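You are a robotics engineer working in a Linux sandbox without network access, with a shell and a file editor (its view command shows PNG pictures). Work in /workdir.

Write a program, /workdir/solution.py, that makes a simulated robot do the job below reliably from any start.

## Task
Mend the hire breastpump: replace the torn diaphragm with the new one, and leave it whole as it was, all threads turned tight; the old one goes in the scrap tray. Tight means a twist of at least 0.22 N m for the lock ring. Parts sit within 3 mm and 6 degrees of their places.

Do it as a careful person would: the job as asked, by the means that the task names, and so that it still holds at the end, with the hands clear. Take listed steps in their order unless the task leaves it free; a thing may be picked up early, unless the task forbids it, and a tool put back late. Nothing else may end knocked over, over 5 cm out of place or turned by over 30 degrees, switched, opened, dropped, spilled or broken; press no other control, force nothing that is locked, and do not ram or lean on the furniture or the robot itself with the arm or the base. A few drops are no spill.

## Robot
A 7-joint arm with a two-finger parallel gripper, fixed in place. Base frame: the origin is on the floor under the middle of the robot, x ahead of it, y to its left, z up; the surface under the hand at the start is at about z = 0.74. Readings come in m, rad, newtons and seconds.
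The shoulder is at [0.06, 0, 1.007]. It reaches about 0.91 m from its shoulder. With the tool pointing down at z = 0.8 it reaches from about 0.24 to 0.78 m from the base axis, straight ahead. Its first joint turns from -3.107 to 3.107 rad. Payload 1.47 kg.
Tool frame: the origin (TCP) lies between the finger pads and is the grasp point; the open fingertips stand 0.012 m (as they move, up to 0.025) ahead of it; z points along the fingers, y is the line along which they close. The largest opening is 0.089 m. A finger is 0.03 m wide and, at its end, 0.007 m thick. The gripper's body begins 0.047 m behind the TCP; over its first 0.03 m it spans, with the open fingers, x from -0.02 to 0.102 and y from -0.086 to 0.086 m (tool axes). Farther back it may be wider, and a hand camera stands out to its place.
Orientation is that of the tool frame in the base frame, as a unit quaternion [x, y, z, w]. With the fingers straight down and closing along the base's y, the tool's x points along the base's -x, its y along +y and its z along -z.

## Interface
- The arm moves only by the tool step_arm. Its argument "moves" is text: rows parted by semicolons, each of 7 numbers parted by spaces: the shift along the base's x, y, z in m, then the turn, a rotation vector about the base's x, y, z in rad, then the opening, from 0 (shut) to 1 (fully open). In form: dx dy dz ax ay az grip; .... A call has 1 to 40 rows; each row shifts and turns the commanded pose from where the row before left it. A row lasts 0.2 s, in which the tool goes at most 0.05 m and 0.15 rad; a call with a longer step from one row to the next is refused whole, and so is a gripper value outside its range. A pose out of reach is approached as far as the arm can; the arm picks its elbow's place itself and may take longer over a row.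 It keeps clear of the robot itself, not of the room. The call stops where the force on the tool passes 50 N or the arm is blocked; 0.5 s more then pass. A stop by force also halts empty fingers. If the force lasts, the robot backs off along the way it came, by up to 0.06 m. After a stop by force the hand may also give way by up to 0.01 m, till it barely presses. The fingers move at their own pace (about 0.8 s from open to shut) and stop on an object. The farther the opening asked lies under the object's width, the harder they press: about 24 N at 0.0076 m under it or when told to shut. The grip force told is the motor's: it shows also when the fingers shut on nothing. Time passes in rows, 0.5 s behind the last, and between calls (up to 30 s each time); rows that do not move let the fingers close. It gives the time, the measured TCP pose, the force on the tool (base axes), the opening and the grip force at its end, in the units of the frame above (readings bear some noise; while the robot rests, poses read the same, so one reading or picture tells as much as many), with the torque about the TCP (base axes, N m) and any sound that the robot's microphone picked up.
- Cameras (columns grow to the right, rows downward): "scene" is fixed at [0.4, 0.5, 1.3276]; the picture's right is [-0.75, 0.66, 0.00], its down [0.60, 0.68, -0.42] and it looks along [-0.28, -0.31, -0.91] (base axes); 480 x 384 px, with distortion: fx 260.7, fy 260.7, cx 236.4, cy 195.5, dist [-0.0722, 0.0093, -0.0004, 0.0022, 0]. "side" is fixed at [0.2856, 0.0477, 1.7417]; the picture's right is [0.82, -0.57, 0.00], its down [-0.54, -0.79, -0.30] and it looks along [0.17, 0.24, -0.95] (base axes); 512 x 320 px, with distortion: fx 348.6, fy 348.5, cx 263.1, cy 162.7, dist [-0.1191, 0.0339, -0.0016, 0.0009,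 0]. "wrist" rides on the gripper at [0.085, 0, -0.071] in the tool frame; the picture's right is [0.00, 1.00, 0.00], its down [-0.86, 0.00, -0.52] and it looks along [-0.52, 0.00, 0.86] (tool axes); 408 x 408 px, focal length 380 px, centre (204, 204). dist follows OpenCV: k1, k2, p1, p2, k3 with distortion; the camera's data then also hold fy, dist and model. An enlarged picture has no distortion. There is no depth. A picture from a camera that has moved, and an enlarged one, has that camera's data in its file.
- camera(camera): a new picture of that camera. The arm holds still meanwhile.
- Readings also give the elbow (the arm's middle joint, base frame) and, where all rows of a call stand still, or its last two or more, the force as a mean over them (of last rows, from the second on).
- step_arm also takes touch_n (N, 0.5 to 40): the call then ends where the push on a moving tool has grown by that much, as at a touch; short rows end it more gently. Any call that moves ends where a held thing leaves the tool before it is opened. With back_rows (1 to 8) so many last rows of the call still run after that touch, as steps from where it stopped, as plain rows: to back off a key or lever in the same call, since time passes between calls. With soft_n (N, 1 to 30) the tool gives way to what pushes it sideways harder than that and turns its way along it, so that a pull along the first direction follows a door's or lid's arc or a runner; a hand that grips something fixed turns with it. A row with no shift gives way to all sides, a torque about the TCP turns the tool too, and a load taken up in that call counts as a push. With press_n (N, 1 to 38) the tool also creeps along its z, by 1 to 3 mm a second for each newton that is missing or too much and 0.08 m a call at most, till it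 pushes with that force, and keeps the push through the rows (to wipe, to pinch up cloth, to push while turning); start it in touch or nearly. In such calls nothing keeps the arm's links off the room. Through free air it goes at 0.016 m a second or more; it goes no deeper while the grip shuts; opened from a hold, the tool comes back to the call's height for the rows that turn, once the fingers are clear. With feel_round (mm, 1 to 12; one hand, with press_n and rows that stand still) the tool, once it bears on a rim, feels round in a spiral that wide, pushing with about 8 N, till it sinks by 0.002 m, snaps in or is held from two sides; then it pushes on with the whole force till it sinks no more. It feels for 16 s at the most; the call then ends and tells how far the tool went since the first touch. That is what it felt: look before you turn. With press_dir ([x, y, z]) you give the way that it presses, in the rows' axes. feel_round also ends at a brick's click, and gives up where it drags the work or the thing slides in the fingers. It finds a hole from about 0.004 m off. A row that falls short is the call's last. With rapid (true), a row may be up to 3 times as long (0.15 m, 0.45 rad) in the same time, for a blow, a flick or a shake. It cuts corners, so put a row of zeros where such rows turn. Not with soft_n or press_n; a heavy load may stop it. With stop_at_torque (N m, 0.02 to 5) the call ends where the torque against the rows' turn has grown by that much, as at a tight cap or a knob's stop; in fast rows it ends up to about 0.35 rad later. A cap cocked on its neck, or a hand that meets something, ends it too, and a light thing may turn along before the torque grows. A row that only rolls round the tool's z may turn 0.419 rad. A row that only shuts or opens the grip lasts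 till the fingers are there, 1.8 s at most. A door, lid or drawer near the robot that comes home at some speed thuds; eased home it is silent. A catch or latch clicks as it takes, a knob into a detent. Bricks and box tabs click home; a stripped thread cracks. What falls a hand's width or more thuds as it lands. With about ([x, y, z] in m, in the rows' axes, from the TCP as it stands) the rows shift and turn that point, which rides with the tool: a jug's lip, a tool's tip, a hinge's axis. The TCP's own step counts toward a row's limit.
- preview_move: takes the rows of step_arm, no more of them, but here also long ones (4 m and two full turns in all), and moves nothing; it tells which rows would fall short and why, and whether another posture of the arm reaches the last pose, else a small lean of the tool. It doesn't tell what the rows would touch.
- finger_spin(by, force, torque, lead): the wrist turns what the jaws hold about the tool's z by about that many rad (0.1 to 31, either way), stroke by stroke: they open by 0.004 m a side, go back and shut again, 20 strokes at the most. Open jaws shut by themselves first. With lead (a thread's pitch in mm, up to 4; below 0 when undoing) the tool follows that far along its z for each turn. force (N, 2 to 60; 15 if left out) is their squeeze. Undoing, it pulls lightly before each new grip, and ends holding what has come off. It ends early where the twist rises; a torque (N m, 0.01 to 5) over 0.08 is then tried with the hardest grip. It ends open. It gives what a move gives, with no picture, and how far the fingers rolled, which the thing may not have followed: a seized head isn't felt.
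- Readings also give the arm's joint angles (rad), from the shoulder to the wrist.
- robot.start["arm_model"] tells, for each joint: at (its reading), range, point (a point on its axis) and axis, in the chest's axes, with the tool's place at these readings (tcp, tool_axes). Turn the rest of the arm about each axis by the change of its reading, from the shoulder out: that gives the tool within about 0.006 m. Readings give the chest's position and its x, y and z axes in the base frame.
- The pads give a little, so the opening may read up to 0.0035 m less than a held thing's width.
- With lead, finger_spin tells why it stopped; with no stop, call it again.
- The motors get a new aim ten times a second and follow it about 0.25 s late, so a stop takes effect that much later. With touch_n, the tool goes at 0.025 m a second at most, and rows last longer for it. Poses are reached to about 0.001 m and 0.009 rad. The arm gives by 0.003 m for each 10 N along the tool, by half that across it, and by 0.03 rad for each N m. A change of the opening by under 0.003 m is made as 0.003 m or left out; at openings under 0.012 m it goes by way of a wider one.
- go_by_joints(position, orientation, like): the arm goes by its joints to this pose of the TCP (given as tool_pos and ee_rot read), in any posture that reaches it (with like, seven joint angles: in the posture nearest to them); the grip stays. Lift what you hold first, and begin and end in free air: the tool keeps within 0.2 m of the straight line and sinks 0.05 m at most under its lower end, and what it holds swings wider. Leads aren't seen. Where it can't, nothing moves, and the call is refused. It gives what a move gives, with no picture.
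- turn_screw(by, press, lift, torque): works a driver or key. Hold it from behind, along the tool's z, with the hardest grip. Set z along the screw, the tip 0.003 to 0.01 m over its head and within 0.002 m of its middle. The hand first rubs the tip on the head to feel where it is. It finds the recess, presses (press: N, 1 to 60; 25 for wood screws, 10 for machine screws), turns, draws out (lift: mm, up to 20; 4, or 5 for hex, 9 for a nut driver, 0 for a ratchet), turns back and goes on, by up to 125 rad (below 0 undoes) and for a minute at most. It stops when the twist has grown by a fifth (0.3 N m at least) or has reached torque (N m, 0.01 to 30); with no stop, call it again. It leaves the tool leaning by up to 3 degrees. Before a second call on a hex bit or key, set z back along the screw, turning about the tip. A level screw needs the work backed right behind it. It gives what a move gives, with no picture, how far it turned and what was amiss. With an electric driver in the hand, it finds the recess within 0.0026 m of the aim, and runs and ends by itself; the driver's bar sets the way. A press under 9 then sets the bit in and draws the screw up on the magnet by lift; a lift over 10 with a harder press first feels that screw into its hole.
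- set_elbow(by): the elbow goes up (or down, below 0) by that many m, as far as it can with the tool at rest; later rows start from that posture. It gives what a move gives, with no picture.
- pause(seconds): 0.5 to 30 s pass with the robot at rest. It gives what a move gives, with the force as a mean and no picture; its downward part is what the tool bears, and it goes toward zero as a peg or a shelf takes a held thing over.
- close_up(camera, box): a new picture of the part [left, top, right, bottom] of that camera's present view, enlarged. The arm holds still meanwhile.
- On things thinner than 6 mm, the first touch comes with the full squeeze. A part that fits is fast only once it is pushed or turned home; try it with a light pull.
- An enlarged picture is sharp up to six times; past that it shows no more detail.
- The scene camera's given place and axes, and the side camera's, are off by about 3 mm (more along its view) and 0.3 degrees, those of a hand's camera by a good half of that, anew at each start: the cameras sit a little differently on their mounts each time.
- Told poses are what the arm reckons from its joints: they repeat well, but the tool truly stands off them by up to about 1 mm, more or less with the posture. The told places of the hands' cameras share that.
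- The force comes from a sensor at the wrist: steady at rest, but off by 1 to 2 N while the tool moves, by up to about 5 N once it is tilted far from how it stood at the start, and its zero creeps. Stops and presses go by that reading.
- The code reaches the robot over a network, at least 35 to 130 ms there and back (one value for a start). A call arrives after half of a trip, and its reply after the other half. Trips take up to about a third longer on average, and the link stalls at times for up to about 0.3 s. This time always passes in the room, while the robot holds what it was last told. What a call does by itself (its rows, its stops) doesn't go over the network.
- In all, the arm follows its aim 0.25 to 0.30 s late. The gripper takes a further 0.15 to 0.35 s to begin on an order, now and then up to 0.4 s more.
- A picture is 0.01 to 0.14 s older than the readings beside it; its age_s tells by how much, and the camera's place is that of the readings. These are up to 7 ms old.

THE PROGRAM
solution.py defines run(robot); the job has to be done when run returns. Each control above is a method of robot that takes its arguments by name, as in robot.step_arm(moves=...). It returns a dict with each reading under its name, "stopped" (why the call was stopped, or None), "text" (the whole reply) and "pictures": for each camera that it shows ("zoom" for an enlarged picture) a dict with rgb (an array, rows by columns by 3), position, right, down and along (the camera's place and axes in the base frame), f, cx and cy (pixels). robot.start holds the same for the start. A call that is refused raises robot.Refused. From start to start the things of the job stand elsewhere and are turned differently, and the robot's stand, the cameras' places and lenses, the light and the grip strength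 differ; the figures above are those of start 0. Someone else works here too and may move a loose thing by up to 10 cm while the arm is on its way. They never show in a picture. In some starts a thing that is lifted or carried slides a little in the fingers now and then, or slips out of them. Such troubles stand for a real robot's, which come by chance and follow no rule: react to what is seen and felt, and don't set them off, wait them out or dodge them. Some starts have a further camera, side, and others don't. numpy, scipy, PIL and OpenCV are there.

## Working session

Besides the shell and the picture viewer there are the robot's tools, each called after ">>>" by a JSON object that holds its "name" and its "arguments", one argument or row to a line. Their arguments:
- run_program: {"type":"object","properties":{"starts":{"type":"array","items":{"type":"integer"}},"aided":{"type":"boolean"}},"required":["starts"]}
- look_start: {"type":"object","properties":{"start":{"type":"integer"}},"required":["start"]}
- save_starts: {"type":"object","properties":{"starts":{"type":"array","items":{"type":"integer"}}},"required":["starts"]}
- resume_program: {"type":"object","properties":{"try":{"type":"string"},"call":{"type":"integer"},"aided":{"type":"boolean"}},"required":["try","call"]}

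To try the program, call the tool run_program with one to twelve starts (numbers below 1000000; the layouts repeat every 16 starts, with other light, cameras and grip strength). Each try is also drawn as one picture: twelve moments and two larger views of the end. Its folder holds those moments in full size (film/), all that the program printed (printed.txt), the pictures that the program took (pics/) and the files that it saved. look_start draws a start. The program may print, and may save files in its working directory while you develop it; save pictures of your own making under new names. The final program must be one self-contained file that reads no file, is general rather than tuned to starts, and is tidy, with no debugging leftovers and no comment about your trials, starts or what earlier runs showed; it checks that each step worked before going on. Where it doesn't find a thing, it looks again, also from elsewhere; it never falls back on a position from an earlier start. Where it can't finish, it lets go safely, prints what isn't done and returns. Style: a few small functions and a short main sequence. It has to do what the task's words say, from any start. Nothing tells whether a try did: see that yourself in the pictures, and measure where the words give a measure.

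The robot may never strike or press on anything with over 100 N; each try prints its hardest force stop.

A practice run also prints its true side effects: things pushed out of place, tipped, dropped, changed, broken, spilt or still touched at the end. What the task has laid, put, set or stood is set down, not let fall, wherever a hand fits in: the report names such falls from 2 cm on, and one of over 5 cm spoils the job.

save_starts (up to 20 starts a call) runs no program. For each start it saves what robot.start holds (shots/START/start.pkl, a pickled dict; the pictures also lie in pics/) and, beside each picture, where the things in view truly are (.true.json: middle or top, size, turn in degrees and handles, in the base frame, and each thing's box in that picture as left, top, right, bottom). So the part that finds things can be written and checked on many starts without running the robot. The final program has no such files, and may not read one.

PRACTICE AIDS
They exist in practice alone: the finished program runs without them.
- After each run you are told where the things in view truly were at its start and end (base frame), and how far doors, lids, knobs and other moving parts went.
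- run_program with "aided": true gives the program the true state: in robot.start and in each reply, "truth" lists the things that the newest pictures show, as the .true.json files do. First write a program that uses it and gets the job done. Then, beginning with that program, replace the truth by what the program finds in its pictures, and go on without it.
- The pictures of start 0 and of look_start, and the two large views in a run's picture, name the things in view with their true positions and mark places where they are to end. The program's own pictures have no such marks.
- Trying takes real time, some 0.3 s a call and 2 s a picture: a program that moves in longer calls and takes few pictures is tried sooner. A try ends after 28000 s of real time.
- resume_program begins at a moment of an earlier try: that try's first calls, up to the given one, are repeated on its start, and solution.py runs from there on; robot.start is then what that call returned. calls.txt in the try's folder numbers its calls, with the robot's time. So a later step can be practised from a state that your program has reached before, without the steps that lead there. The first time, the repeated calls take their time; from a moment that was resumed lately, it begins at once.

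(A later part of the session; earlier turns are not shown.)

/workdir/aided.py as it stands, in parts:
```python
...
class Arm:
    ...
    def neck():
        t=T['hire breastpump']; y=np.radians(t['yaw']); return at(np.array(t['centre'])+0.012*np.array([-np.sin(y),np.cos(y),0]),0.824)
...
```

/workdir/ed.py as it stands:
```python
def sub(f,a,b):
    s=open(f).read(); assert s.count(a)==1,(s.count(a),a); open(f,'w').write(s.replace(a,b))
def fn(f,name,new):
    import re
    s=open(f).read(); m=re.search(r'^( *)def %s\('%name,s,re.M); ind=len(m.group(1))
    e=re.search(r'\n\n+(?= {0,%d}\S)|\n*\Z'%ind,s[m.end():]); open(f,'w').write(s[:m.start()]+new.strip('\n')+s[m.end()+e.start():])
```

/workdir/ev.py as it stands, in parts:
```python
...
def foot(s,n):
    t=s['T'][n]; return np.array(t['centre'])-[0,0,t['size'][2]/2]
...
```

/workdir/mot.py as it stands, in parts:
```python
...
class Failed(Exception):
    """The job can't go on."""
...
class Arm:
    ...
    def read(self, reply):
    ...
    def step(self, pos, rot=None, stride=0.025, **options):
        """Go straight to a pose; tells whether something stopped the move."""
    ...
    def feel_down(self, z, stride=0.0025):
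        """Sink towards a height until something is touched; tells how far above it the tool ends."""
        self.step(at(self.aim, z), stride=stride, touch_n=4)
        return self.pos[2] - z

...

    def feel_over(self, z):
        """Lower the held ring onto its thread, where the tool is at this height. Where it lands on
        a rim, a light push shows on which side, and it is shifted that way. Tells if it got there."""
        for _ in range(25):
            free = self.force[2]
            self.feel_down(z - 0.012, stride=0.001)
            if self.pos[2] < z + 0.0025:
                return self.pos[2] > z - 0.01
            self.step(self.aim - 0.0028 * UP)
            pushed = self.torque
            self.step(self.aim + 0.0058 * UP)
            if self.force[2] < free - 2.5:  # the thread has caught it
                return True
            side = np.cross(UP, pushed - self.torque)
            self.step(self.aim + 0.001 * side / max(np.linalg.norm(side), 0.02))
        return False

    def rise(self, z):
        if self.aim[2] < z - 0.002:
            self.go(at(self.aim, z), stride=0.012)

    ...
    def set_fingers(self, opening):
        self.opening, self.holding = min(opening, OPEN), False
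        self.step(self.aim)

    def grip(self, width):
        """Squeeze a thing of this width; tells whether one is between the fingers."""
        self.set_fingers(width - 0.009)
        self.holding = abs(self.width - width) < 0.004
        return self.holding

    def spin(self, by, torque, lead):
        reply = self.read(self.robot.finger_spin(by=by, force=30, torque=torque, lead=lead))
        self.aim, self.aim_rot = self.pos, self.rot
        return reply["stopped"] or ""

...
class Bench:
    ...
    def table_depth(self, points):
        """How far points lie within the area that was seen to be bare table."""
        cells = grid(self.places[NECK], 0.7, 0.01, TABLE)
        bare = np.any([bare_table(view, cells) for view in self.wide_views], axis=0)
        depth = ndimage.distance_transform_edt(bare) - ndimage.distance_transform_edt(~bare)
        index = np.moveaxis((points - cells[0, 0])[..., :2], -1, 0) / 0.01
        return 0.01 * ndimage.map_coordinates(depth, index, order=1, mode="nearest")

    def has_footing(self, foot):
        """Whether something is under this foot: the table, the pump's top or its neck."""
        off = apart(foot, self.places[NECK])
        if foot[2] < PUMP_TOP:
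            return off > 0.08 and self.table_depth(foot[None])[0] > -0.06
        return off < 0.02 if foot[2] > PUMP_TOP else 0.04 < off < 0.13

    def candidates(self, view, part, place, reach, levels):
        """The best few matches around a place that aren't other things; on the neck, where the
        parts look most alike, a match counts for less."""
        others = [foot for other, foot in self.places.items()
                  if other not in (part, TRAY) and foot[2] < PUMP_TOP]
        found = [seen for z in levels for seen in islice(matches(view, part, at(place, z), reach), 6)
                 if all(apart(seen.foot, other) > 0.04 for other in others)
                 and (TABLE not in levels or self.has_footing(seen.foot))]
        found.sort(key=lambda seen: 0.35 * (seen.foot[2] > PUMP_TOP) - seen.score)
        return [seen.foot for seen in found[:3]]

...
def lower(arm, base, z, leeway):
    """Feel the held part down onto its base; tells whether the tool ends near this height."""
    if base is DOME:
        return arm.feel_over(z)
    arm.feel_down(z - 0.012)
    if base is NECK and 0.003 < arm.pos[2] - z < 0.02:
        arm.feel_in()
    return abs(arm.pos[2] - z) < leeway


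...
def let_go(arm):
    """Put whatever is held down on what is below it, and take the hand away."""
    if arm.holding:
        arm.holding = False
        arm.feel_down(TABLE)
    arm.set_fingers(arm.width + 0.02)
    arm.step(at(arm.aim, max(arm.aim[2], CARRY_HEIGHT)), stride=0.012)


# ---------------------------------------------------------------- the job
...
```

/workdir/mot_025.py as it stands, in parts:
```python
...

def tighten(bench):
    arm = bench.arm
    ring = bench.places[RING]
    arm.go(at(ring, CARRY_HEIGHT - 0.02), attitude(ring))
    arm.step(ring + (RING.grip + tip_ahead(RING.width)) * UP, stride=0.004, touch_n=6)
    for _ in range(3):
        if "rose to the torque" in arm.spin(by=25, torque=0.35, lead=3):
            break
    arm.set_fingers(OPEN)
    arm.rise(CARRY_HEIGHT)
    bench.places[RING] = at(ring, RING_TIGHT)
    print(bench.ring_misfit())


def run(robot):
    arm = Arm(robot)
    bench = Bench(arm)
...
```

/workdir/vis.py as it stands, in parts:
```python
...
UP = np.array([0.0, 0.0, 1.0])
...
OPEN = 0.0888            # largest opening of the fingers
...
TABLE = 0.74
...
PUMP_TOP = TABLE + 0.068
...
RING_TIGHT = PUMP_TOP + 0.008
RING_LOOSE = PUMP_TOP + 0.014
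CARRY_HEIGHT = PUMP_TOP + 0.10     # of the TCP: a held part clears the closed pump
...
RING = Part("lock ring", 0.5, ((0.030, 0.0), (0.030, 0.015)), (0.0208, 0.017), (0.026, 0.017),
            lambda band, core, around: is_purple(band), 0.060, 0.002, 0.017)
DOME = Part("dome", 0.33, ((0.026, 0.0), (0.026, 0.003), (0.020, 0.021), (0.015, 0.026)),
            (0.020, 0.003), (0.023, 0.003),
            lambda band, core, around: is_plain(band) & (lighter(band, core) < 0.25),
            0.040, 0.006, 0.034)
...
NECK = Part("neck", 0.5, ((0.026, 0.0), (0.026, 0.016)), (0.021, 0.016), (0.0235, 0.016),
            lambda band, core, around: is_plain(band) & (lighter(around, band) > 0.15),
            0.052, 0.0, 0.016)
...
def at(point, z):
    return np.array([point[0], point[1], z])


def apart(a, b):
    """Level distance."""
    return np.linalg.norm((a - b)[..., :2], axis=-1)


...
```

```bash
cd /workdir && cat vis.py
```

```text
"""Mend the hire breastpump: swap the torn diaphragm for the new one and close the pump again."""
from collections import namedtuple
from itertools import islice

import cv2
import numpy as np
from scipy import ndimage
from scipy.optimize import least_squares
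from scipy.spatial.transform import Rotation

UP = np.array([0.0, 0.0, 1.0])
UPRIGHT = Rotation.identity()

# The robot.
SHOULDER = np.array([0.06, 0.0, 1.007])
FINGERS_DOWN = Rotation.from_quat([0, 1, 0, 0])
OPEN = 0.0888            # largest opening of the fingers
HALF_FINGER = 0.015      # half of a finger's width

# Heights. A part's place is its foot: the middle of its underside.
TABLE = 0.74
TRAY_FLOOR = TABLE + 0.004
TRAY_RIM = TABLE + 0.028
PUMP_TOP = TABLE + 0.068
DIAPHRAGM_SEAT = PUMP_TOP + 0.005
DOME_SEAT = PUMP_TOP + 0.0185
RING_TIGHT = PUMP_TOP + 0.008
RING_LOOSE = PUMP_TOP + 0.014
CARRY_HEIGHT = PUMP_TOP + 0.10     # of the TCP: a held part clears the closed pump
SURVEY_HEIGHT = TABLE + 0.34       # of the TCP: the hand clears the standing leaflet


# ---------------------------------------------------------------- colours (logarithmic RGB)

def blue(c):
    return c[..., 2] - c[..., 0]


def magenta(c):
    return (c[..., 0] + c[..., 2]) / 2 - c[..., 1]


def is_purple(c):
    return (magenta(c) > 0.11) & (blue(c) > -0.35)


def is_yellow(c):
    return (magenta(c) < -0.1) & (blue(c) < -0.35)


def is_red(c):
    return (magenta(c) > 0.16) & (blue(c) < -0.4)


def is_plain(c):
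    return ~(is_purple(c) | is_yellow(c) | is_red(c))


def lighter(a, b):
    return (a - b).mean(axis=-1)


# A round part is a set of circles (radius, height over its foot): those that make its outline,
# the edge of its mouth, and a band on its face. `paint` tests the colours on, within and around
# that band. The fingers take it where it is `width` wide, their tips `grip` over its foot.
# A match counts from the score `sure` on.
Part = namedtuple("Part", "name sure outline mouth band paint width grip height", defaults=[0] * 7)

RING = Part("lock ring", 0.5, ((0.030, 0.0), (0.030, 0.015)), (0.0208, 0.017), (0.026, 0.017),
            lambda band, core, around: is_purple(band), 0.060, 0.002, 0.017)
DOME = Part("dome", 0.33, ((0.026, 0.0), (0.026, 0.003), (0.020, 0.021), (0.015, 0.026)),
            (0.020, 0.003), (0.023, 0.003),
            lambda band, core, around: is_plain(band) & (lighter(band, core) < 0.25),
            0.040, 0.006, 0.034)
NEW = Part("new diaphragm", 0.6, ((0.026, 0.011), (0.026, 0.0135)), (0.019, 0.0135), (0.0225, 0.0135),
           lambda band, core, around: is_plain(band) & (lighter(band, core) > 0.05)
           & (lighter(around, band) < 0.2), 0.012, 0.0155, 0.029)
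TORN = NEW._replace(name="torn diaphragm", sure=0.4, paint=lambda band, *_: is_yellow(band))
NECK = Part("neck", 0.5, ((0.026, 0.0), (0.026, 0.016)), (0.021, 0.016), (0.0235, 0.016),
            lambda band, core, around: is_plain(band) & (lighter(around, band) > 0.15),
            0.052, 0.0, 0.016)
TRAY = Part("scrap tray", 0.5, width=0.15)

Sighting = namedtuple("Sighting", "foot rot score")

ANGLES = np.linspace(0, 2 * np.pi, 48, endpoint=False)
SPOKES = np.stack([np.cos(ANGLES), np.sin(ANGLES), 0 * ANGLES], axis=-1)


def at(point, z):
    return np.array([point[0], point[1], z])


def apart(a, b):
    """Level distance."""
    return np.linalg.norm((a - b)[..., :2], axis=-1)


def in_batches(function, items):
    return np.concatenate([[]] + [function(items[i:i + 5000]) for i in range(0, len(items), 5000)])


def grid(middle, reach, step, z):
    """Points of a level square around `middle`, as rows by columns by 3."""
    line = np.arange(-reach, reach + step / 2, step)
    return np.stack(np.meshgrid(middle[0] + line, middle[1] + line, [z], indexing="ij"), -1)[:, :, 0]


# ---------------------------------------------------------------- seeing

class View:
    """A picture, read at points of the base frame."""

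    def __init__(self, picture, shift=0.0, hidden=(), zoom=1):
        self.picture, self.zoom = picture, zoom
        self.eye = np.array(picture["position"]) + shift
        self.axes = np.array([picture["right"], picture["down"], picture["along"]])
        large = cv2.resize(picture["rgb"], None, fx=zoom, fy=zoom, interpolation=cv2.INTER_CUBIC)
        smooth = cv2.GaussianBlur(large.astype(np.float32), (0, 0), 0.8)
        self.colours = np.log(smooth + 8)
        self.clear = np.ones(smooth.shape[:2], np.uint8)
        for corners in hidden:
            cv2.fillConvexPoly(self.clear, cv2.convexHull(self.pixels(corners).astype(np.int32)), 0)
        slope = (ndimage.gaussian_filter(self.colours, (2, 2, 0), order=(0, 1, 0))
                 + 1j * ndimage.gaussian_filter(self.colours, (2, 2, 0), order=(1, 0, 0)))
        edges = self.clear * (slope ** 2).sum(-1) / ((abs(slope) ** 2).sum(-1) + 0.015 ** 2)
        self.edges = np.dstack([edges.real, edges.imag])  # twice the edges' direction, as a vector

    def pixels(self, points):
        pic = self.picture
        seen = (points - self.eye) @ self.axes.T
        x, y = np.moveaxis(seen[..., :2] / np.maximum(seen[..., 2:], 1e-3), -1, 0)
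        if "dist" in pic:
            k1, k2, p1, p2, k3 = pic["dist"]
            r = np.minimum(x * x + y * y, 3)
            scale = 1 + r * (k1 + r * (k2 + r * k3)) + 2 * (p1 * y + p2 * x)
            x, y = x * scale + p2 * r, y * scale + p1 * r
        pixels = np.stack([pic["cx"] + pic["f"] * x, pic["cy"] + pic.get("fy", pic["f"]) * y], -1)
        return (pixels + 0.5) * self.zoom - 0.5

    def read(self, layer, points):
        """A layer's values at rows by columns of points; zero outside the picture."""
        return cv2.remap(layer, self.pixels(points).astype(np.float32), None, cv2.INTER_LINEAR)

    def normals(self, points, tangents):
        """Unit normals in the picture, as complex numbers, of edges along these tangents."""
        across = (self.pixels(points + 0.001 * tangents) - self.pixels(points)) @ [1j, -1]
        return across / np.maximum(abs(across), 1e-9)


def circle(ring, spokes):
    return ring[..., :1] * spokes + ring[..., 1:] * UP


def edge_points(view, part, feet, rot, spokes=SPOKES):
    """The part's outline and mouth as seen with its foot at each of `feet`: points, outward
    directions and tangents."""
    rings = np.array(part.outline)
    sight = rot.inv().apply(view.eye - feet)
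    slant = (sight @ spokes.T / sight[:, 2:])[..., None]
    outline = circle(rings[np.argmax(rings[:, 0] - rings[:, 1] * slant, axis=-1)], spokes)
    mouth = np.broadcast_to(circle(np.array(part.mouth), spokes), outline.shape)
    points = feet[:, None] + np.concatenate([outline, mouth], axis=1) @ rot.as_matrix().T
    both = np.vstack([spokes, spokes])
    return points, rot.apply(both), rot.apply(np.cross(UP, both))


def edge_match(view, part, feet, rot):
    """For each foot, the share of the part's edges that the picture shows there."""
    points, _, tangents = edge_points(view, part, feet, rot, SPOKES[::2])
    found = view.read(view.edges, points) @ [1, 1j]
    return (found / view.normals(points, tangents) ** 2).real.mean(axis=1)


def paint_match(view, part, feet):
    """For each foot, the share of the upright part's face that has the right colours."""
    radius, height = part.band
    colours = [view.read(view.colours, feet[:, None] + circle(np.array([r, height]), SPOKES[::4]))
               for r in (radius, radius - 0.008, radius + 0.012)]
    return (part.paint(*colours) & (colours[0][..., 0] > 0)).mean(axis=1)


def neck_match(view, feet):
    """For each foot, how sharply a dark wall like the neck's stands out from the ground there."""
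    facing = SPOKES[SPOKES @ (view.eye - feet[0]) > 0]
    wall, ground = (view.read(view.colours, feet[:, None] + r * facing) for r in (0.025, 0.027))
    return np.clip(lighter(ground, wall), 0, 0.4).mean(axis=1)


def refine(view, part, foot, rot, shifts, turns=()):
    """Fit the part's edges to the picture's, shifting along and turning about the given axes."""
    shifts, turns = np.reshape(shifts, (-1, 3)), np.reshape(turns, (-1, 3))

    def moved(change):
        turn = Rotation.from_rotvec(change[len(shifts):] @ turns * 0.03)
        return foot + change[:len(shifts)] @ shifts * 0.001, turn

    def misfit(change):
        new_foot, turn = moved(change)
        gap = view.pixels(new_foot + turn.apply(points - foot)) - targets
        return np.r_[weights * (gap @ [1, 1j] / normals).real, 0.05 * change]

    for reach in (0.002, 0.0012, 0.0008):
        (points,), outward, tangents = edge_points(view, part, foot[None], rot)
        across = points[:, None] + np.linspace(-reach, reach, 41)[:, None] * outward[:, None]
        half = 0.0004 * outward[:, None]
        jump = view.read(view.colours, across + half) - view.read(view.colours, across - half)
        jump = np.linalg.norm(jump, axis=-1)
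        best = jump.argmax(axis=1)
        targets = view.pixels(across[np.arange(len(best)), best])
        normals = view.normals(points, tangents)
        weights = (np.minimum(jump.max(axis=1) / 0.1, 1) * (best % 40 > 0)
                   * view.read(view.clear, across).min(axis=1))
        fit = least_squares(misfit, np.zeros(len(shifts) + len(turns)), loss="cauchy", f_scale=0.6)
        foot, turn = moved(fit.x)
        rot = turn * rot
    return Sighting(foot, rot, edge_match(view, part, foot[None], rot)[0])


def matches(view, part, near, reach):
    """Where the upright part shows within `reach` of a place and at its height: best first."""
    if part is TRAY:
        yield from tray_matches(view, near, reach)
        return
    step = np.clip(np.linalg.norm(view.eye - near) / 130, 0.001, 0.004)
    feet = grid(near, reach, step, near[2]).reshape(-1, 3)
    feet = feet[in_batches(lambda some: paint_match(view, part, some), feet) > 0.45]
    scores = in_batches(lambda some: edge_match(view, part, some, UPRIGHT), feet)
    while scores.max(initial=0) > 0.8 * part.sure:
        around = grid(feet[scores.argmax()], 0.008, 0.001, near[2]).reshape(-1, 3)
        fits = edge_match(view, part, around, UPRIGHT)
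        if part is DOME and near[2] > PUMP_TOP:  # the neck is under it, and mustn't be taken for it
            fits += neck_match(view, around + (PUMP_TOP - near[2]) * UP) - neck_match(view, around)
        foot = around[fits.argmax()]
        scores[apart(feet, foot) < 0.03] = 0
        seen = refine(view, part, foot, UPRIGHT, np.eye(3)[:2])
        if seen.score > part.sure and paint_match(view, part, seen.foot[None])[0] > 0.45:
            yield seen


def spot(view, part, near, reach):
    return next(matches(view, part, near, reach), None)


def tray_matches(view, near, reach):
    """The red patches that have the tray's length and width."""
    cells = grid(near, reach + 0.08, 0.004, TRAY_RIM - 0.004)
    red = ndimage.binary_closing(is_red(view.read(view.colours, cells)), iterations=2)
    patches, count = ndimage.label(red)
    for label in range(1, count + 1):
        middle, sides, _ = cv2.minAreaRect(cells[patches == label][:, :2].astype(np.float32))
        score = 1 - abs(np.sort(sides) / (0.10, 0.12) - 1).sum()
        if score > TRAY.sure:
            yield Sighting(at(middle, TABLE), UPRIGHT, score)


def bare_table(view, cells):
    """Which of these cells show the bare top: it is the bluest large area among them."""
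    colours = view.read(view.colours, cells)
    untinted = (colours[..., 0] > 2) & (abs(magenta(colours)) < 0.09)
    if not untinted.any():
        return untinted
    top = untinted & (blue(colours) > np.percentile(blue(colours)[untinted], 85) - 0.13)
    return top & (lighter(colours, np.median(colours[top], axis=0)) > -0.7)


def ring_match(view, feet, rot):
    """For each foot, how well the ring's edges match, and how clearly the purple ends at its outline."""
    points, outward, _ = edge_points(view, RING, feet, rot, SPOKES[::2])
    inside, outside = (magenta(view.read(view.colours, points + by * outward)) for by in (-0.002, 0.002))
    return (edge_match(view, RING, feet, rot)
            + 3 * np.clip(inside - outside, 0, 0.2)[:, :len(outward) // 2].mean(axis=1))


def spot_held(view, part, foot, rot, tool):
    """The part between the fingers: it may have slid along the pads and turned about their axis."""
    x, y, z = tool.as_matrix().T
    slides = grid((0, 0), 0.012, 0.00075, 0).reshape(-1, 3) @ [x, z, y]
    fits = []
    for pitch in np.linspace(-0.5, 0.5, 13):
        turned = Rotation.from_rotvec(pitch * y) * rot
        slid = foot + slides[ring_match(view, foot + slides, turned).argmax()]
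        fits.append(refine(view, part, slid, turned, [x, y, z], [y]))
    return max(fits, key=lambda fit: ring_match(view, fit.foot[None], fit.rot)[0])


def tip_ahead(width):
    """How far the fingertips stand ahead of the TCP: they swing forward as they close."""
    return np.sqrt(0.055 ** 2 - (width / 2 - 0.009) ** 2) - 0.030


def finger_corners(pos, rot, width):
    """For each finger, the corners of a wedge around it."""
    inner, tip = width / 2 - 0.001, tip_ahead(width) + 0.001
    wedge = [(inner, tip), (inner + 0.009, tip), (inner, -0.035), (inner + 0.028, -0.035)]
    return [pos + rot.apply([(x, side * y, z) for x in (-0.017, 0.017) for y, z in wedge])
            for side in (-1, 1)]
```

```bash
cd /workdir && cat cring.py spy.py trc.py pk.py sm lf; ls -d runs/* 2>/dev/null | tail -12; ls
```

```text
_fo=Arm.feel_over; _rng=np.random.default_rng(3); _E=[0]
def _f(s,z):
    a=_rng.uniform(0,6.28)+s.pos[0]*1000; s.go(s.aim+_E[0]*np.array([np.cos(a),np.sin(a),0])); n=s.robot.n; r=_fo(s,z)
    print('e%.1f:%d pecks %s z%.0f t%d'%(_E[0]*1000,(s.robot.n-n)//4,r,_foot('lock ring')[2]*1000-800,s.robot.T['lock ring']['tilt']),end='; '); return r
Arm.feel_over=_f
def run(robot):
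    bench=Bench(Arm(robot)); arm=bench.arm
    bench.search(RING,[RING_TIGHT]); arm.camera_shift=bench.ring_misfit(); bench.places[DOME]=at(bench.places[RING],DOME_SEAT)
    try:
        for e in (.005,.002,.004,.003,.007):
            _E[0]=e; move(bench, RING, DOME, RING_LOOSE, loosen=unscrew)
            if robot.T['lock ring']['tilt']>2 or _foot('lock ring')[2]>0.8235: print('bad',robot.n,robot.T['lock ring']); break
            grasp(bench,RING); arm.holding=False; arm.spin(25,.35,3); arm.set_fingers(OPEN); arm.rise(CARRY_HEIGHT); bench.places[RING][2]=RING_TIGHT
    except Failed as e: print(e)

# ---- development wrapper
import pickle as _pk
class Spy:
    def __init__(s,robot):
        s.robot=robot; s.start=robot.start; s.Refused=robot.Refused; s.T={}; s.n=0; s.shots=[]; s.log=[]; s.last=robot.start; s.tag=''; s.note('start',{},robot.start)
    def note(s,name,k,r):
        if 'tool_pos' in r: s.last=r
        L=s.last; ch=[]
        for t in r.get('truth') or []:
            if 'centre' not in t: continue
            o=s.T.get(t['name']); s.T[t['name']]=t
            if o is None or np.linalg.norm(np.subtract(o['centre'],t['centre']))>0.0012 or abs(o['tilt']-t['tilt'])>1:
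                rel=Rotation.from_quat(L['ee_rot']).inv().apply(np.subtract(t['centre'],L['tool_pos']))
                ch.append('%s %s tilt%d yaw%d'%(t['name'],t['centre'],t['tilt'],t['yaw'])+(' rel%s'%np.round(rel*1000,1) if np.linalg.norm(rel)<0.04 else ''))
        kk={a:b for a,b in k.items() if a not in('moves','position','orientation','like')}
        extra=[l for l in r['text'].split('\n') if l.split(':')[0] not in s.start and not l.startswith(('joints allow','mean f','taken','stopped'))] if name not in ('close_up',) else []
        s.log.append('%d %s%s '%(s.n,name,kk or '')+('t%.0f %s F%s w%.4f/%.0f j%s'%(L['time'],L['tool_pos'],str(L['contact_force'])+('T%s'%L['wrist_torque'] if np.linalg.norm(L['contact_force'])>2 else ''),L['gripper_width'],L['grip_force'],np.round(L['joint angles'],1)[[0,2,6]]) if 'tool_pos' in r else '')+(' STOP:'+r['stopped'][:110] if r['stopped'] else '')+(' %s'%extra if extra else '')+''.join('\n        '+c for c in ch))
        for c,p in r['pictures'].items(): s.shots.append(dict(n=s.n,cam=c,tag=s.tag,pic=dict(p),T=dict(s.T),pos=L['tool_pos'],rot=L['ee_rot'],w=L['gripper_width']))
    def __getattr__(s,name):
        def f(**k):
            s.n+=1
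            try: r=getattr(s.robot,name)(**k)
            except s.Refused as e:
                s.log.append('%d %s REFUSED %s'%(s.n,name,e)); raise
            s.note(name,k,r); return r
        return f
_run=run
def run(robot):
    spy=Spy(robot)
    try: _run(spy)
    finally:
        open('log.txt','w').write('\n'.join(spy.log)); _pk.dump(spy.shots,open('shots.pkl','wb'))

# ---- development tracing
_SPY=[None]
def _foot(n):
    T=_SPY[0].T; t=T.get({'dome':'pump dome','neck':'hire breastpump'}.get(n,n))
    if t is None: return np.full(3,np.nan)
    if n=='neck': y=np.radians(t['yaw']); return at(np.array(t['centre'])+0.012*np.array([-np.sin(y),np.cos(y),0]),PUMP_TOP)
    return np.array(t['centre'])-[0,0,t['size'][2]/2]
def _see(f):
    def g(view,part,*a,**k):
        r=f(view,part,*a,**k); s=_SPY[0]
        if r is None: s.log.append('    > %s %s NONE'%(f.__name__,part.name)); s.shots[-1]['tag']+='NONE %s;'%part.name; return r
        e=(r.foot-_foot(part.name))*1000
        s.log.append('    > %s %s %.2f %s tilt%.0f'%(f.__name__,part.name,r.score,'err%s'%e.round(1) if np.isfinite(e[0]) else r.foot.round(4),np.degrees(np.arccos(min(1,r.rot.apply(UP)[2])))))
        s.shots[-1]['tag']+='%s %s %.2f;'%(f.__name__,part.name,r.score); s.shots[-1]['shift']=view.eye-view.picture['position']; s.shots[-1].setdefault('seen',[]).append((f.__name__,part.name,r.foot,r.rot.as_quat(),r.score))
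        return r
    return g
def _call(f):
    def g(*a,**k):
        _SPY[0].log.append('## %s %s'%(f.__name__,' '.join(x.name for x in a if isinstance(x,Part)))); return f(*a,**k)
    return g
for _n in ('spot','spot_held','spot_fallen'):
    if _n in globals(): globals()[_n]=_see(globals()[_n])
for _n in ('grasp','unscrew','peel','lower','set_down','tighten','let_go','recover','turn_over'):
    if _n in globals(): globals()[_n]=_call(globals()[_n])
_run2=_run
def _run(spy): _SPY[0]=spy; _run2(spy)
# pk.py RUN index : pecks of one 'lower dome', positions relative to the neck
import re,sys,numpy as np
P={};k=-1;on=False;q=0
for l in open('runs/%s/log.txt'%sys.argv[1]).read().split('\n'):
    m=re.match(r' +(.*?) \[(.*?)\] tilt(\d+) yaw(-?\d+)',l)
    if m and '>' not in l: P[m.group(1)]=(np.array(eval(m.group(2))),int(m.group(3)),np.radians(int(m.group(4))))
    if l.startswith('##'):
        k+='lower dome' in l; on='lower dome' in l and k==int(sys.argv[2])
    elif on and 'step_arm' in l:
        q=0 if 'touch_n' in l else q+1
        if 'limit' in l: print('LIMIT')
        F=re.search(r'F(\[.*?\])(T\[.*?\])?',l)
        if q==1:
            p,_,y=P['hire breastpump']; n=np.r_[p[:2]+0.012*np.array([-np.sin(y),np.cos(y)]),0]
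            d='new diaphragm' if P['new diaphragm'][0][2]>.8 else 'torn diaphragm'
            print(l.split()[0],*['%d,%d,%d/%d'%(*np.round((P[x][0]-n)*1000-[0,0,z]),P[x][1]) for x,z in(('lock ring',830),('pump dome',843.5),(d,827.5))],F.group(0).replace(' ','').replace('0.','.'),end=' ')
        if q==2: print('up',eval(F.group(1))[2])
#!/usr/bin/env python3
# sm RUNGLOB : one-line flow summary per run
import re,glob,sys
for f in sorted(glob.glob('runs/%s/log.txt'%sys.argv[1])):
    o=[];j3=0;fm=0;tag=''
    for l in open(f).read().split('\n'):
        m=re.search(r' j\[([^]]*)\]',l)
        if m: j3=max(j3,abs(float(m.group(1).split()[1])))
        if l.startswith('##'):
            w=l.split(); tag=w[1]
            if tag not in('set_down','unscrew'): o.append({'grasp':'G','lower':'L'}.get(w[1],w[1])+(w[2][0].replace('l','r') if len(w)>2 and tag=='grasp' else ''))
        elif l.endswith('NONE'): o.append('NONE')
        elif 'feel_round' in l: o.append('feel')
        elif 'left the tool' in l: o.append('DROP#'+l.split()[0])
        elif 'REFUSED' in l: o.append('REFUSED#'+l.split()[0])
        elif 'go_by' in l: o.append('^')
        elif tag=='peel' and 'camera{' in l: o.append('.')
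        elif tag=='set_down' and 'touch_n' in l: o.append('t' if 'STOP' in l else 'notouch')
        elif 'STOP' in l and 'spin' not in l: o.append('STOP#'+l.split()[0])
    print(f.split('/')[1],'j3=%.1f'%j3,' '.join(o).replace('L t','Lt'))
#!/bin/bash
# lf RUNGLOB : compact log
cat runs/$1/log.txt | grep -v 'camera{' | sed -e 's/step_arm//' -e 's/the force on the tool changed by as much.*/touch/' -e 's/, /,/g' -e 's/ j\[[^]]*\]//' -e 's/^        /  /' -e 's/; the commanded pose is now the measured o//' -e 's/\([^0-9]\)0\./\1./g' -e 's/diaphragm/d/g' | cut -c1-200
runs/063_start109
runs/063_start5
runs/063_start8
runs/063_start98
runs/064_start101
runs/064_start109
runs/064_start8
runs/064_start98
runs/065_start10
runs/065_start109
runs/065_start115
runs/065_start98
aided.py
an.py
base.txt
base2.txt
base3.txt
col.py
cring.py
dims.py
drop.py
dump.py
ed.py
ev.py
evd.py
evh.py
evn.py
evn2.py
evn3.py
evw.py
exp0.txt
exp1.txt
ims.pkl
lf
lg
lib0.py
mk
mont.py
mot.py
mot_025.py
ov.py
pics
pk.py
rpeel.py
rs.py
runs
shots
shots.py
sm
solution.py
spy.py
start0
t1.py
t2.py
t3.py
t4.py
t5.py
trc.py
tum.py
vis.py
vis_047.py
wide.py
xring.py
```

```bash
cd /workdir && for r in 065_start10 065_start109 065_start115 065_start98 064_start109; do echo $r; cat runs/$r/printed.txt | cut -c1-400; done; python3 pk.py 065_start98 3; echo; python3 pk.py 065_start98 4; echo; python3 pk.py 065_start10 2
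```

```text
065_start10
e5.0:3 pecks True z22 t0; e2.0:1 pecks True z22 t0; e4.0:25 pecks False z30 t0; e4.0:0 pecks False z12 t4; e4.0:0 pecks False z8 t0; e4.0:0 pecks False z10 t0; the lock ring doesn't go into its place
065_start109
e5.0:5 pecks True z22 t0; e2.0:2 pecks True z22 t0; e4.0:4 pecks True z22 t0; e3.0:2 pecks True z22 t0; e7.0:7 pecks True z22 t0; 
065_start115
e5.0:6 pecks True z24 t4; e2.0:4 pecks True z22 t0; e4.0:4 pecks True z22 t0; e3.0:2 pecks True z22 t0; e7.0:7 pecks True z22 t0; 
065_start98
e5.0:5 pecks True z22 t0; e2.0:0 pecks True z24 t0; e4.0:3 pecks True z22 t0; e3.0:2 pecks True z22 t0; e7.0:25 pecks False z28 t2; e7.0:0 pecks False z8 t2; e7.0:0 pecks False z10 t2; e7.0:0 pecks False z12 t2; the lock ring doesn't go into its place
064_start109
e1.0:0 pecks True z22 t0; e2.0:1 pecks True z22 t0; e1.5:2 pecks True z22 t0; e3.0:7 pecks True z22 t0; e2.0:5 pecks True z22 t0; e5.0:25 pecks False z24 t1; e5.0:25 pecks False z24 t2; e5.0:25 pecks False z36 t16; e5.0:25 pecks False z26 t6; the lock ring doesn't go into its place
159 -1,-1,41/1 -2,-1,0/0 -1,-1,0/0 F[-.4,-.8,.1] 161 -1,1,14/1 -2,-1,0/0 -1,-1,0/0 F[-3.2,-2.6,6.6]T[-.07,-.01,-.03] up 0.1
165 -1,1,14/1 -2,-1,0/0 -1,-1,0/0 F[-2.2,-1.6,7.0]T[-.09,-.05,-.04] up 0.1
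169 -1,0,0/0 -2,0,0/0 -1,-1,0/0 F[-.6,-.6,.2] up 0.6

201 -1,0,42/0 -2,0,0/0 -2,0,0/0 F[-.8,.0,.3] 203 2,-5,18/0 -2,0,0/0 -2,0,0/0 F[-2.7,.0,7.0]T[.12,-.02,.03] up 0.3
207 1,-5,17/0 -2,0,0/0 -2,0,0/0 F[-2.7,.3,6.3]T[.11,-.02,.04] up 0.2
211 1,-4,16/0 -1,-1,0/0 -2,0,0/0 F[-2.4,1.0,5.9]T[.11,-.02,.02] up 0.9
215 0,-3,14/0 -1,-1,0/0 -2,0,0/0 F[-2.6,1.1,6.0]T[.05,.0,.02] up 0.1
219 -1,-3,14/0 -1,-1,0/0 -2,0,0/0 F[-2.5,-1.3,7.4]T[.12,.0,.06] up 0.4
223 -2,-1,1/0 -1,-1,0/0 -2,0,0/0 F[-.6,2.6,3.8]T[.12,-.1,.01] up 0.3
227 -2,-2,1/0 -1,-1,0/0 -2,0,0/0 F[-1.2,.4,5.7]T[.07,-.08,.01] up 0.4
231 -2,-1,1/0 -2,-2,0/0 -2,0,0/0 F[-3.1,-1.6,8.0]T[.07,-.02,.01] up 0.7
235 -2,0,1/1 -2,-2,0/0 -3,-1,0/0 F[-3.2,-2.0,7.5]T[.08,-.06,.02] up 0.5
239 -2,0,2/0 -1,0,0/0 -2,0,0/0 F[-1.7,-2.8,4.5]T[-.1,-.04,.0] up 0.3
243 -2,0,0/0 -2,1,0/0 -3,1,0/0 F[-3.5,-2.6,9.4]T[-.09,-.06,.01] up 0.6
247 -3,1,1/0 -2,1,0/0 -2,1,0/0 F[-1.9,-.8,7.6]T[-.08,.07,.01] up 0.5
251 -3,0,1/1 -4,0,0/0 -3,1,0/0 F[-2.0,-.8,7.2]T[-.01,.11,.02] up 0.0
255 -3,1,1/3 -2,2,0/0 -3,1,0/0 F[-1.8,-.5,6.7]T[-.01,-.26,-.01] up 0.2
259 -3,1,1/2 -3,0,0/0 -4,0,0/0 F[-4.1,-2.1,8.2]T[-.02,-.21,.02] up -0.1
263 -2,1,4/2 -3,0,0/0 -4,1,0/0 F[-2.7,-1.6,7.1]T[-.01,.1,.03] up 0.0
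267 -3,1,4/2 -4,1,0/0 -4,1,0/0 F[-3.1,-1.7,7.7]T[-.02,.11,.04] up -0.2
271 -4,1,3/2 -5,1,0/0 -4,1,0/0 F[-3.1,-1.0,7.7]T[-.09,.08,.03] up 0.2
275 -5,0,3/2 -6,0,0/0 -4,1,0/0 F[-3.3,-1.9,8.4]T[-.01,.0,.05] up 0.2
279 -5,1,3/2 -6,0,0/1 -4,0,0/0 F[-1.5,-2.2,7.8]T[.04,-.17,.01] up 0.2
283 -5,1,3/2 -6,1,0/0 -4,1,0/0 F[-3.2,-1.7,8.1]T[-.02,.01,.04] up 0.0
287 -5,1,3/2 -7,1,0/1 -4,1,0/0 F[-1.2,-1.6,7.0]T[-.03,-.17,.02] up 0.0
291 -5,1,3/2 -6,0,0/1 -4,1,0/0 F[-1.2,-1.7,7.1]T[.05,-.1,.04] up 0.2
295 -5,1,3/2 -7,1,0/1 -4,1,0/0 F[-.7,-1.8,7.1]T[.0,-.14,.03] up 0.2
299 -5,1,3/2 -7,1,0/1 -4,1,0/0 F[1.5,-1.5,6.7]T[-.03,-.12,.03] up 0.3

119 1,1,41/1 0,0,0/0 0,0,0/0 F[-.1,.2,-.2] 121 1,-3,14/1 0,0,0/0 0,0,0/0 F[-1.3,.5,5.1]T[.05,.1,.02] up -0.2
125 0,-2,13/1 0,0,0/0 0,0,0/0 F[-1.9,.1,6.4]T[.1,.12,.03] up 0.0
129 0,-2,13/1 0,-1,0/0 0,0,0/0 F[-.7,-.2,4.2]T[.03,.05,.02] up -0.1
133 0,-1,13/1 1,0,0/1 0,0,0/0 F[-.1,.0,2.3]T[-.08,.0,-.01] up -0.5
137 1,-1,11/1 2,-1,0/1 0,0,0/0 F[-.2,-.9,5.3]T[-.02,-.06,-.03] up -0.2
141 1,-1,11/1 3,0,0/1 0,0,0/0 F[-.1,.4,1.0] up 0.0
145 1,-1,8/2 2,0,0/0 0,0,0/0 F[.3,.2,.0] up -0.3
149 0,-1,5/1 1,-1,0/1 0,0,0/0 F[.4,-.4,3.2]T[-.03,.0,-.01] up -0.2
153 0,0,4/1 2,0,0/1 0,0,0/0 F[-1.5,-.8,.6] up -0.2
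157 1,0,7/0 0,0,0/0 0,0,0/0 F[-1.7,-1.3,6.2]T[-.04,.21,.02] up -0.2
161 -1,0,7/0 -2,0,0/0 0,0,0/0 F[-1.2,-.7,4.1]T[-.02,.11,.03] up -0.2
165 -1,0,7/0 -3,0,0/0 0,0,0/0 F[.2,-.6,5.9]T[-.07,.18,.03] up -0.2
169 -2,0,7/0 -4,0,0/0 0,0,0/0 F[-.6,-1.0,6.2]T[-.05,.13,.04] up -0.3
173 -3,0,6/0 -5,0,0/0 0,0,0/0 F[-1.4,-1.0,4.0]T[-.01,.12,.03] up -0.3
177 -4,0,6/0 -6,0,0/0 0,0,0/0 F[-1.5,-.7,4.8]T[-.02,.08,.01] up -0.4
181 -5,1,6/0 -7,1,0/0 0,0,0/0 F[-2.3,-1.6,6.8]T[-.02,.21,.04] up 0.0
185 -6,1,6/0 -7,1,0/1 0,0,0/0 F[-1.3,-.9,4.7]T[-.02,.14,.03] up -0.2
189 -7,2,6/0 -8,1,0/1 0,0,0/0 F[-2.2,-1.4,7.0]T[-.06,.22,.02] up -0.1
193 -8,2,5/0 -9,1,0/1 0,0,0/0 F[-2.4,-1.1,5.7]T[-.09,.12,.0] up -0.2
197 -9,1,5/0 -11,1,0/1 0,0,0/0 F[-1.9,-.8,5.0]T[-.04,.05,.0] up -0.4
201 -10,1,5/0 -11,1,0/1 0,0,0/0 F[-3.2,-1.8,7.2]T[-.02,.04,.02] up -0.3
205 -10,2,5/0 -11,2,0/0 0,0,0/0 F[-2.9,-1.8,7.3]T[-.06,.09,.02] up -0.3
209 -10,2,5/0 -12,2,0/1 0,0,0/0 F[-3.0,-2.1,7.3]T[.01,.0,.0] up -0.3
213 -10,3,5/0 -11,3,0/1 0,0,0/0 F[-2.7,-1.7,7.1]T[-.01,.0,.01] up -0.2
217 -10,3,5/0 -11,3,0/0 0,0,0/0 F[-2.9,-1.9,6.5]T[-.04,.06,.0] up -0.5
```

```bash
cd /workdir && cat ed.py && cat > e1.py <<'EOF'
from ed import *
s=open('mot.py').read()
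a=s.index('    def feel_over(self, z):'); b=s.index('    def rise(self, z):')
s=s[:a]+'''    def feel_over(self, z):
        """Lower the held ring towards its thread, where the tool is at about this height. Where it
        lands on a rim, a light push shows on which side, and it is shifted that way."""
        landings = []
        while len(landings) < 16 and sum(pos[2] < z + 0.009 for pos in landings) < 5:
            self.feel_down(z - 0.012, stride=0.001)
            if self.pos[2] < z + 0.0025:
                return
            landings.append(self.pos)
            self.step(self.aim - 0.0028 * UP)
            pushed = self.torque
            self.step(self.aim + 0.0058 * UP)
            side = np.cross(UP, pushed - self.torque)
            self.step(self.aim + 0.001 * side / max(np.linalg.norm(side), 0.02))
        self.step(at(min(landings, key=lambda pos: pos[2]), self.aim[2]))
        self.feel_down(z - 0.012, stride=0.001)

'''+s[b:]
open('mot.py','w').write(s)
sub('mot.py','''    if base is DOME:
        return arm.feel_over(z)
''','''    if base is DOME:
        arm.feel_over(z)
        return abs(arm.pos[2] - z) < 0.009
''')
sub('mot.py','''    def has_footing(self, foot):
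        """Whether something is under this foot: the table, the pump's top or its neck."""
        off = apart(foot, self.places[NECK])
        if foot[2] < PUMP_TOP:
            return off > 0.08 and self.table_depth(foot[None])[0] > -0.06
        return off < 0.02 if foot[2] > PUMP_TOP else 0.04 < off < 0.13
''','''    def has_footing(self, foot, pump_shift):
        """Whether something is under this foot: the table, the pump's top or its neck."""
        off = apart(foot, self.places[NECK])
        if foot[2] < PUMP_TOP:
            return off > 0.08 and self.table_depth(foot[None])[0] > -0.06
        return off < pump_shift if foot[2] > PUMP_TOP else 0.04 < off < 0.13
''')
sub('mot.py','''                 and (TABLE not in levels or self.has_footing(seen.foot))]''','''                 and (NECK not in self.places or self.has_footing(seen.foot, pump_shift))]''')
sub('mot.py','''        found = [seen for z in levels''','''        pump_shift = 0.02 if TABLE in levels else 0.13
        found = [seen for z in levels''')
fn('mot.py','unscrew','''def tighten(bench):
    """Turn the gripped ring down its thread; tells whether it went tight."""
    bench.arm.holding = False
    bench.places[RING] = at(bench.places[RING], RING_TIGHT)
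    return any("rose to the torque" in bench.arm.spin(by=25, torque=0.35, lead=3) for _ in range(3))


def unscrew(bench):
    """Turn the gripped ring off its thread. One that merely lies on it has to be run in first."""
    arm = bench.arm
    if bench.places[RING][2] > RING_TIGHT and not (tighten(bench) and arm.grip(RING.width)):
        raise Failed("the lock ring doesn't take its thread")
    if not any("come off" in arm.spin(by=-22, torque=1.0, lead=-3) for _ in range(3)):
        raise Failed("the lock ring doesn't come off")
    bench.places[RING] = at(bench.places[RING], RING_LOOSE)
''')
sub('mot.py','''        arm.holding = False
        tight = any("rose to the torque" in arm.spin(by=25, torque=0.35, lead=3) for _ in range(3))
        arm.set_fingers(OPEN)
        arm.rise(CARRY_HEIGHT)
        bench.places[RING] = at(bench.places[RING], RING_TIGHT)
''','''        tight = tighten(bench)
        arm.set_fingers(OPEN)
        arm.rise(CARRY_HEIGHT)
''')
EOF
python3 e1.py && ./mk; grep -n "def tighten" -A22 mot.py
```

```text
def sub(f,a,b):
    s=open(f).read(); assert s.count(a)==1,(s.count(a),a); open(f,'w').write(s.replace(a,b))
def fn(f,name,new):
    import re
    s=open(f).read(); m=re.search(r'^( *)def %s\('%name,s,re.M); ind=len(m.group(1))
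    e=re.search(r'\n\n+(?= {0,%d}\S)|\n*\Z'%ind,s[m.end():]); open(f,'w').write(s[:m.start()]+new.strip('\n')+s[m.end()+e.start():])
347:def tighten(bench):
348-    """Turn the gripped ring down its thread; tells whether it went tight."""
349-    bench.arm.holding = False
350-    bench.places[RING] = at(bench.places[RING], RING_TIGHT)
351-    return any("rose to the torque" in bench.arm.spin(by=25, torque=0.35, lead=3) for _ in range(3))
352-
353-
354-def unscrew(bench):
355-    """Turn the gripped ring off its thread. One that merely lies on it has to be run in first."""
356-    arm = bench.arm
357-    if bench.places[RING][2] > RING_TIGHT and not (tighten(bench) and arm.grip(RING.width)):
358-        raise Failed("the lock ring doesn't take its thread")
359-    if not any("come off" in arm.spin(by=-22, torque=1.0, lead=-3) for _ in range(3)):
360-        raise Failed("the lock ring doesn't come off")
361-    bench.places[RING] = at(bench.places[RING], RING_LOOSE)
362-
363-
364-def left_in_neck(arm, flange, pos):
365-    """Lift the dome to `pos`; tells whether the torn diaphragm's near edge still lies low."""
366-    arm.go(pos, stride=0.003)
367-    edge = flange + 0.0035 * UP + 0.0252 * SPOKES[SPOKES @ arm.rot.apply([1, 0, 0]) > 0.85]
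368-    view = arm.view()
369-    return is_yellow(view.read(view.colours, edge[None])).mean() > 0.7
```

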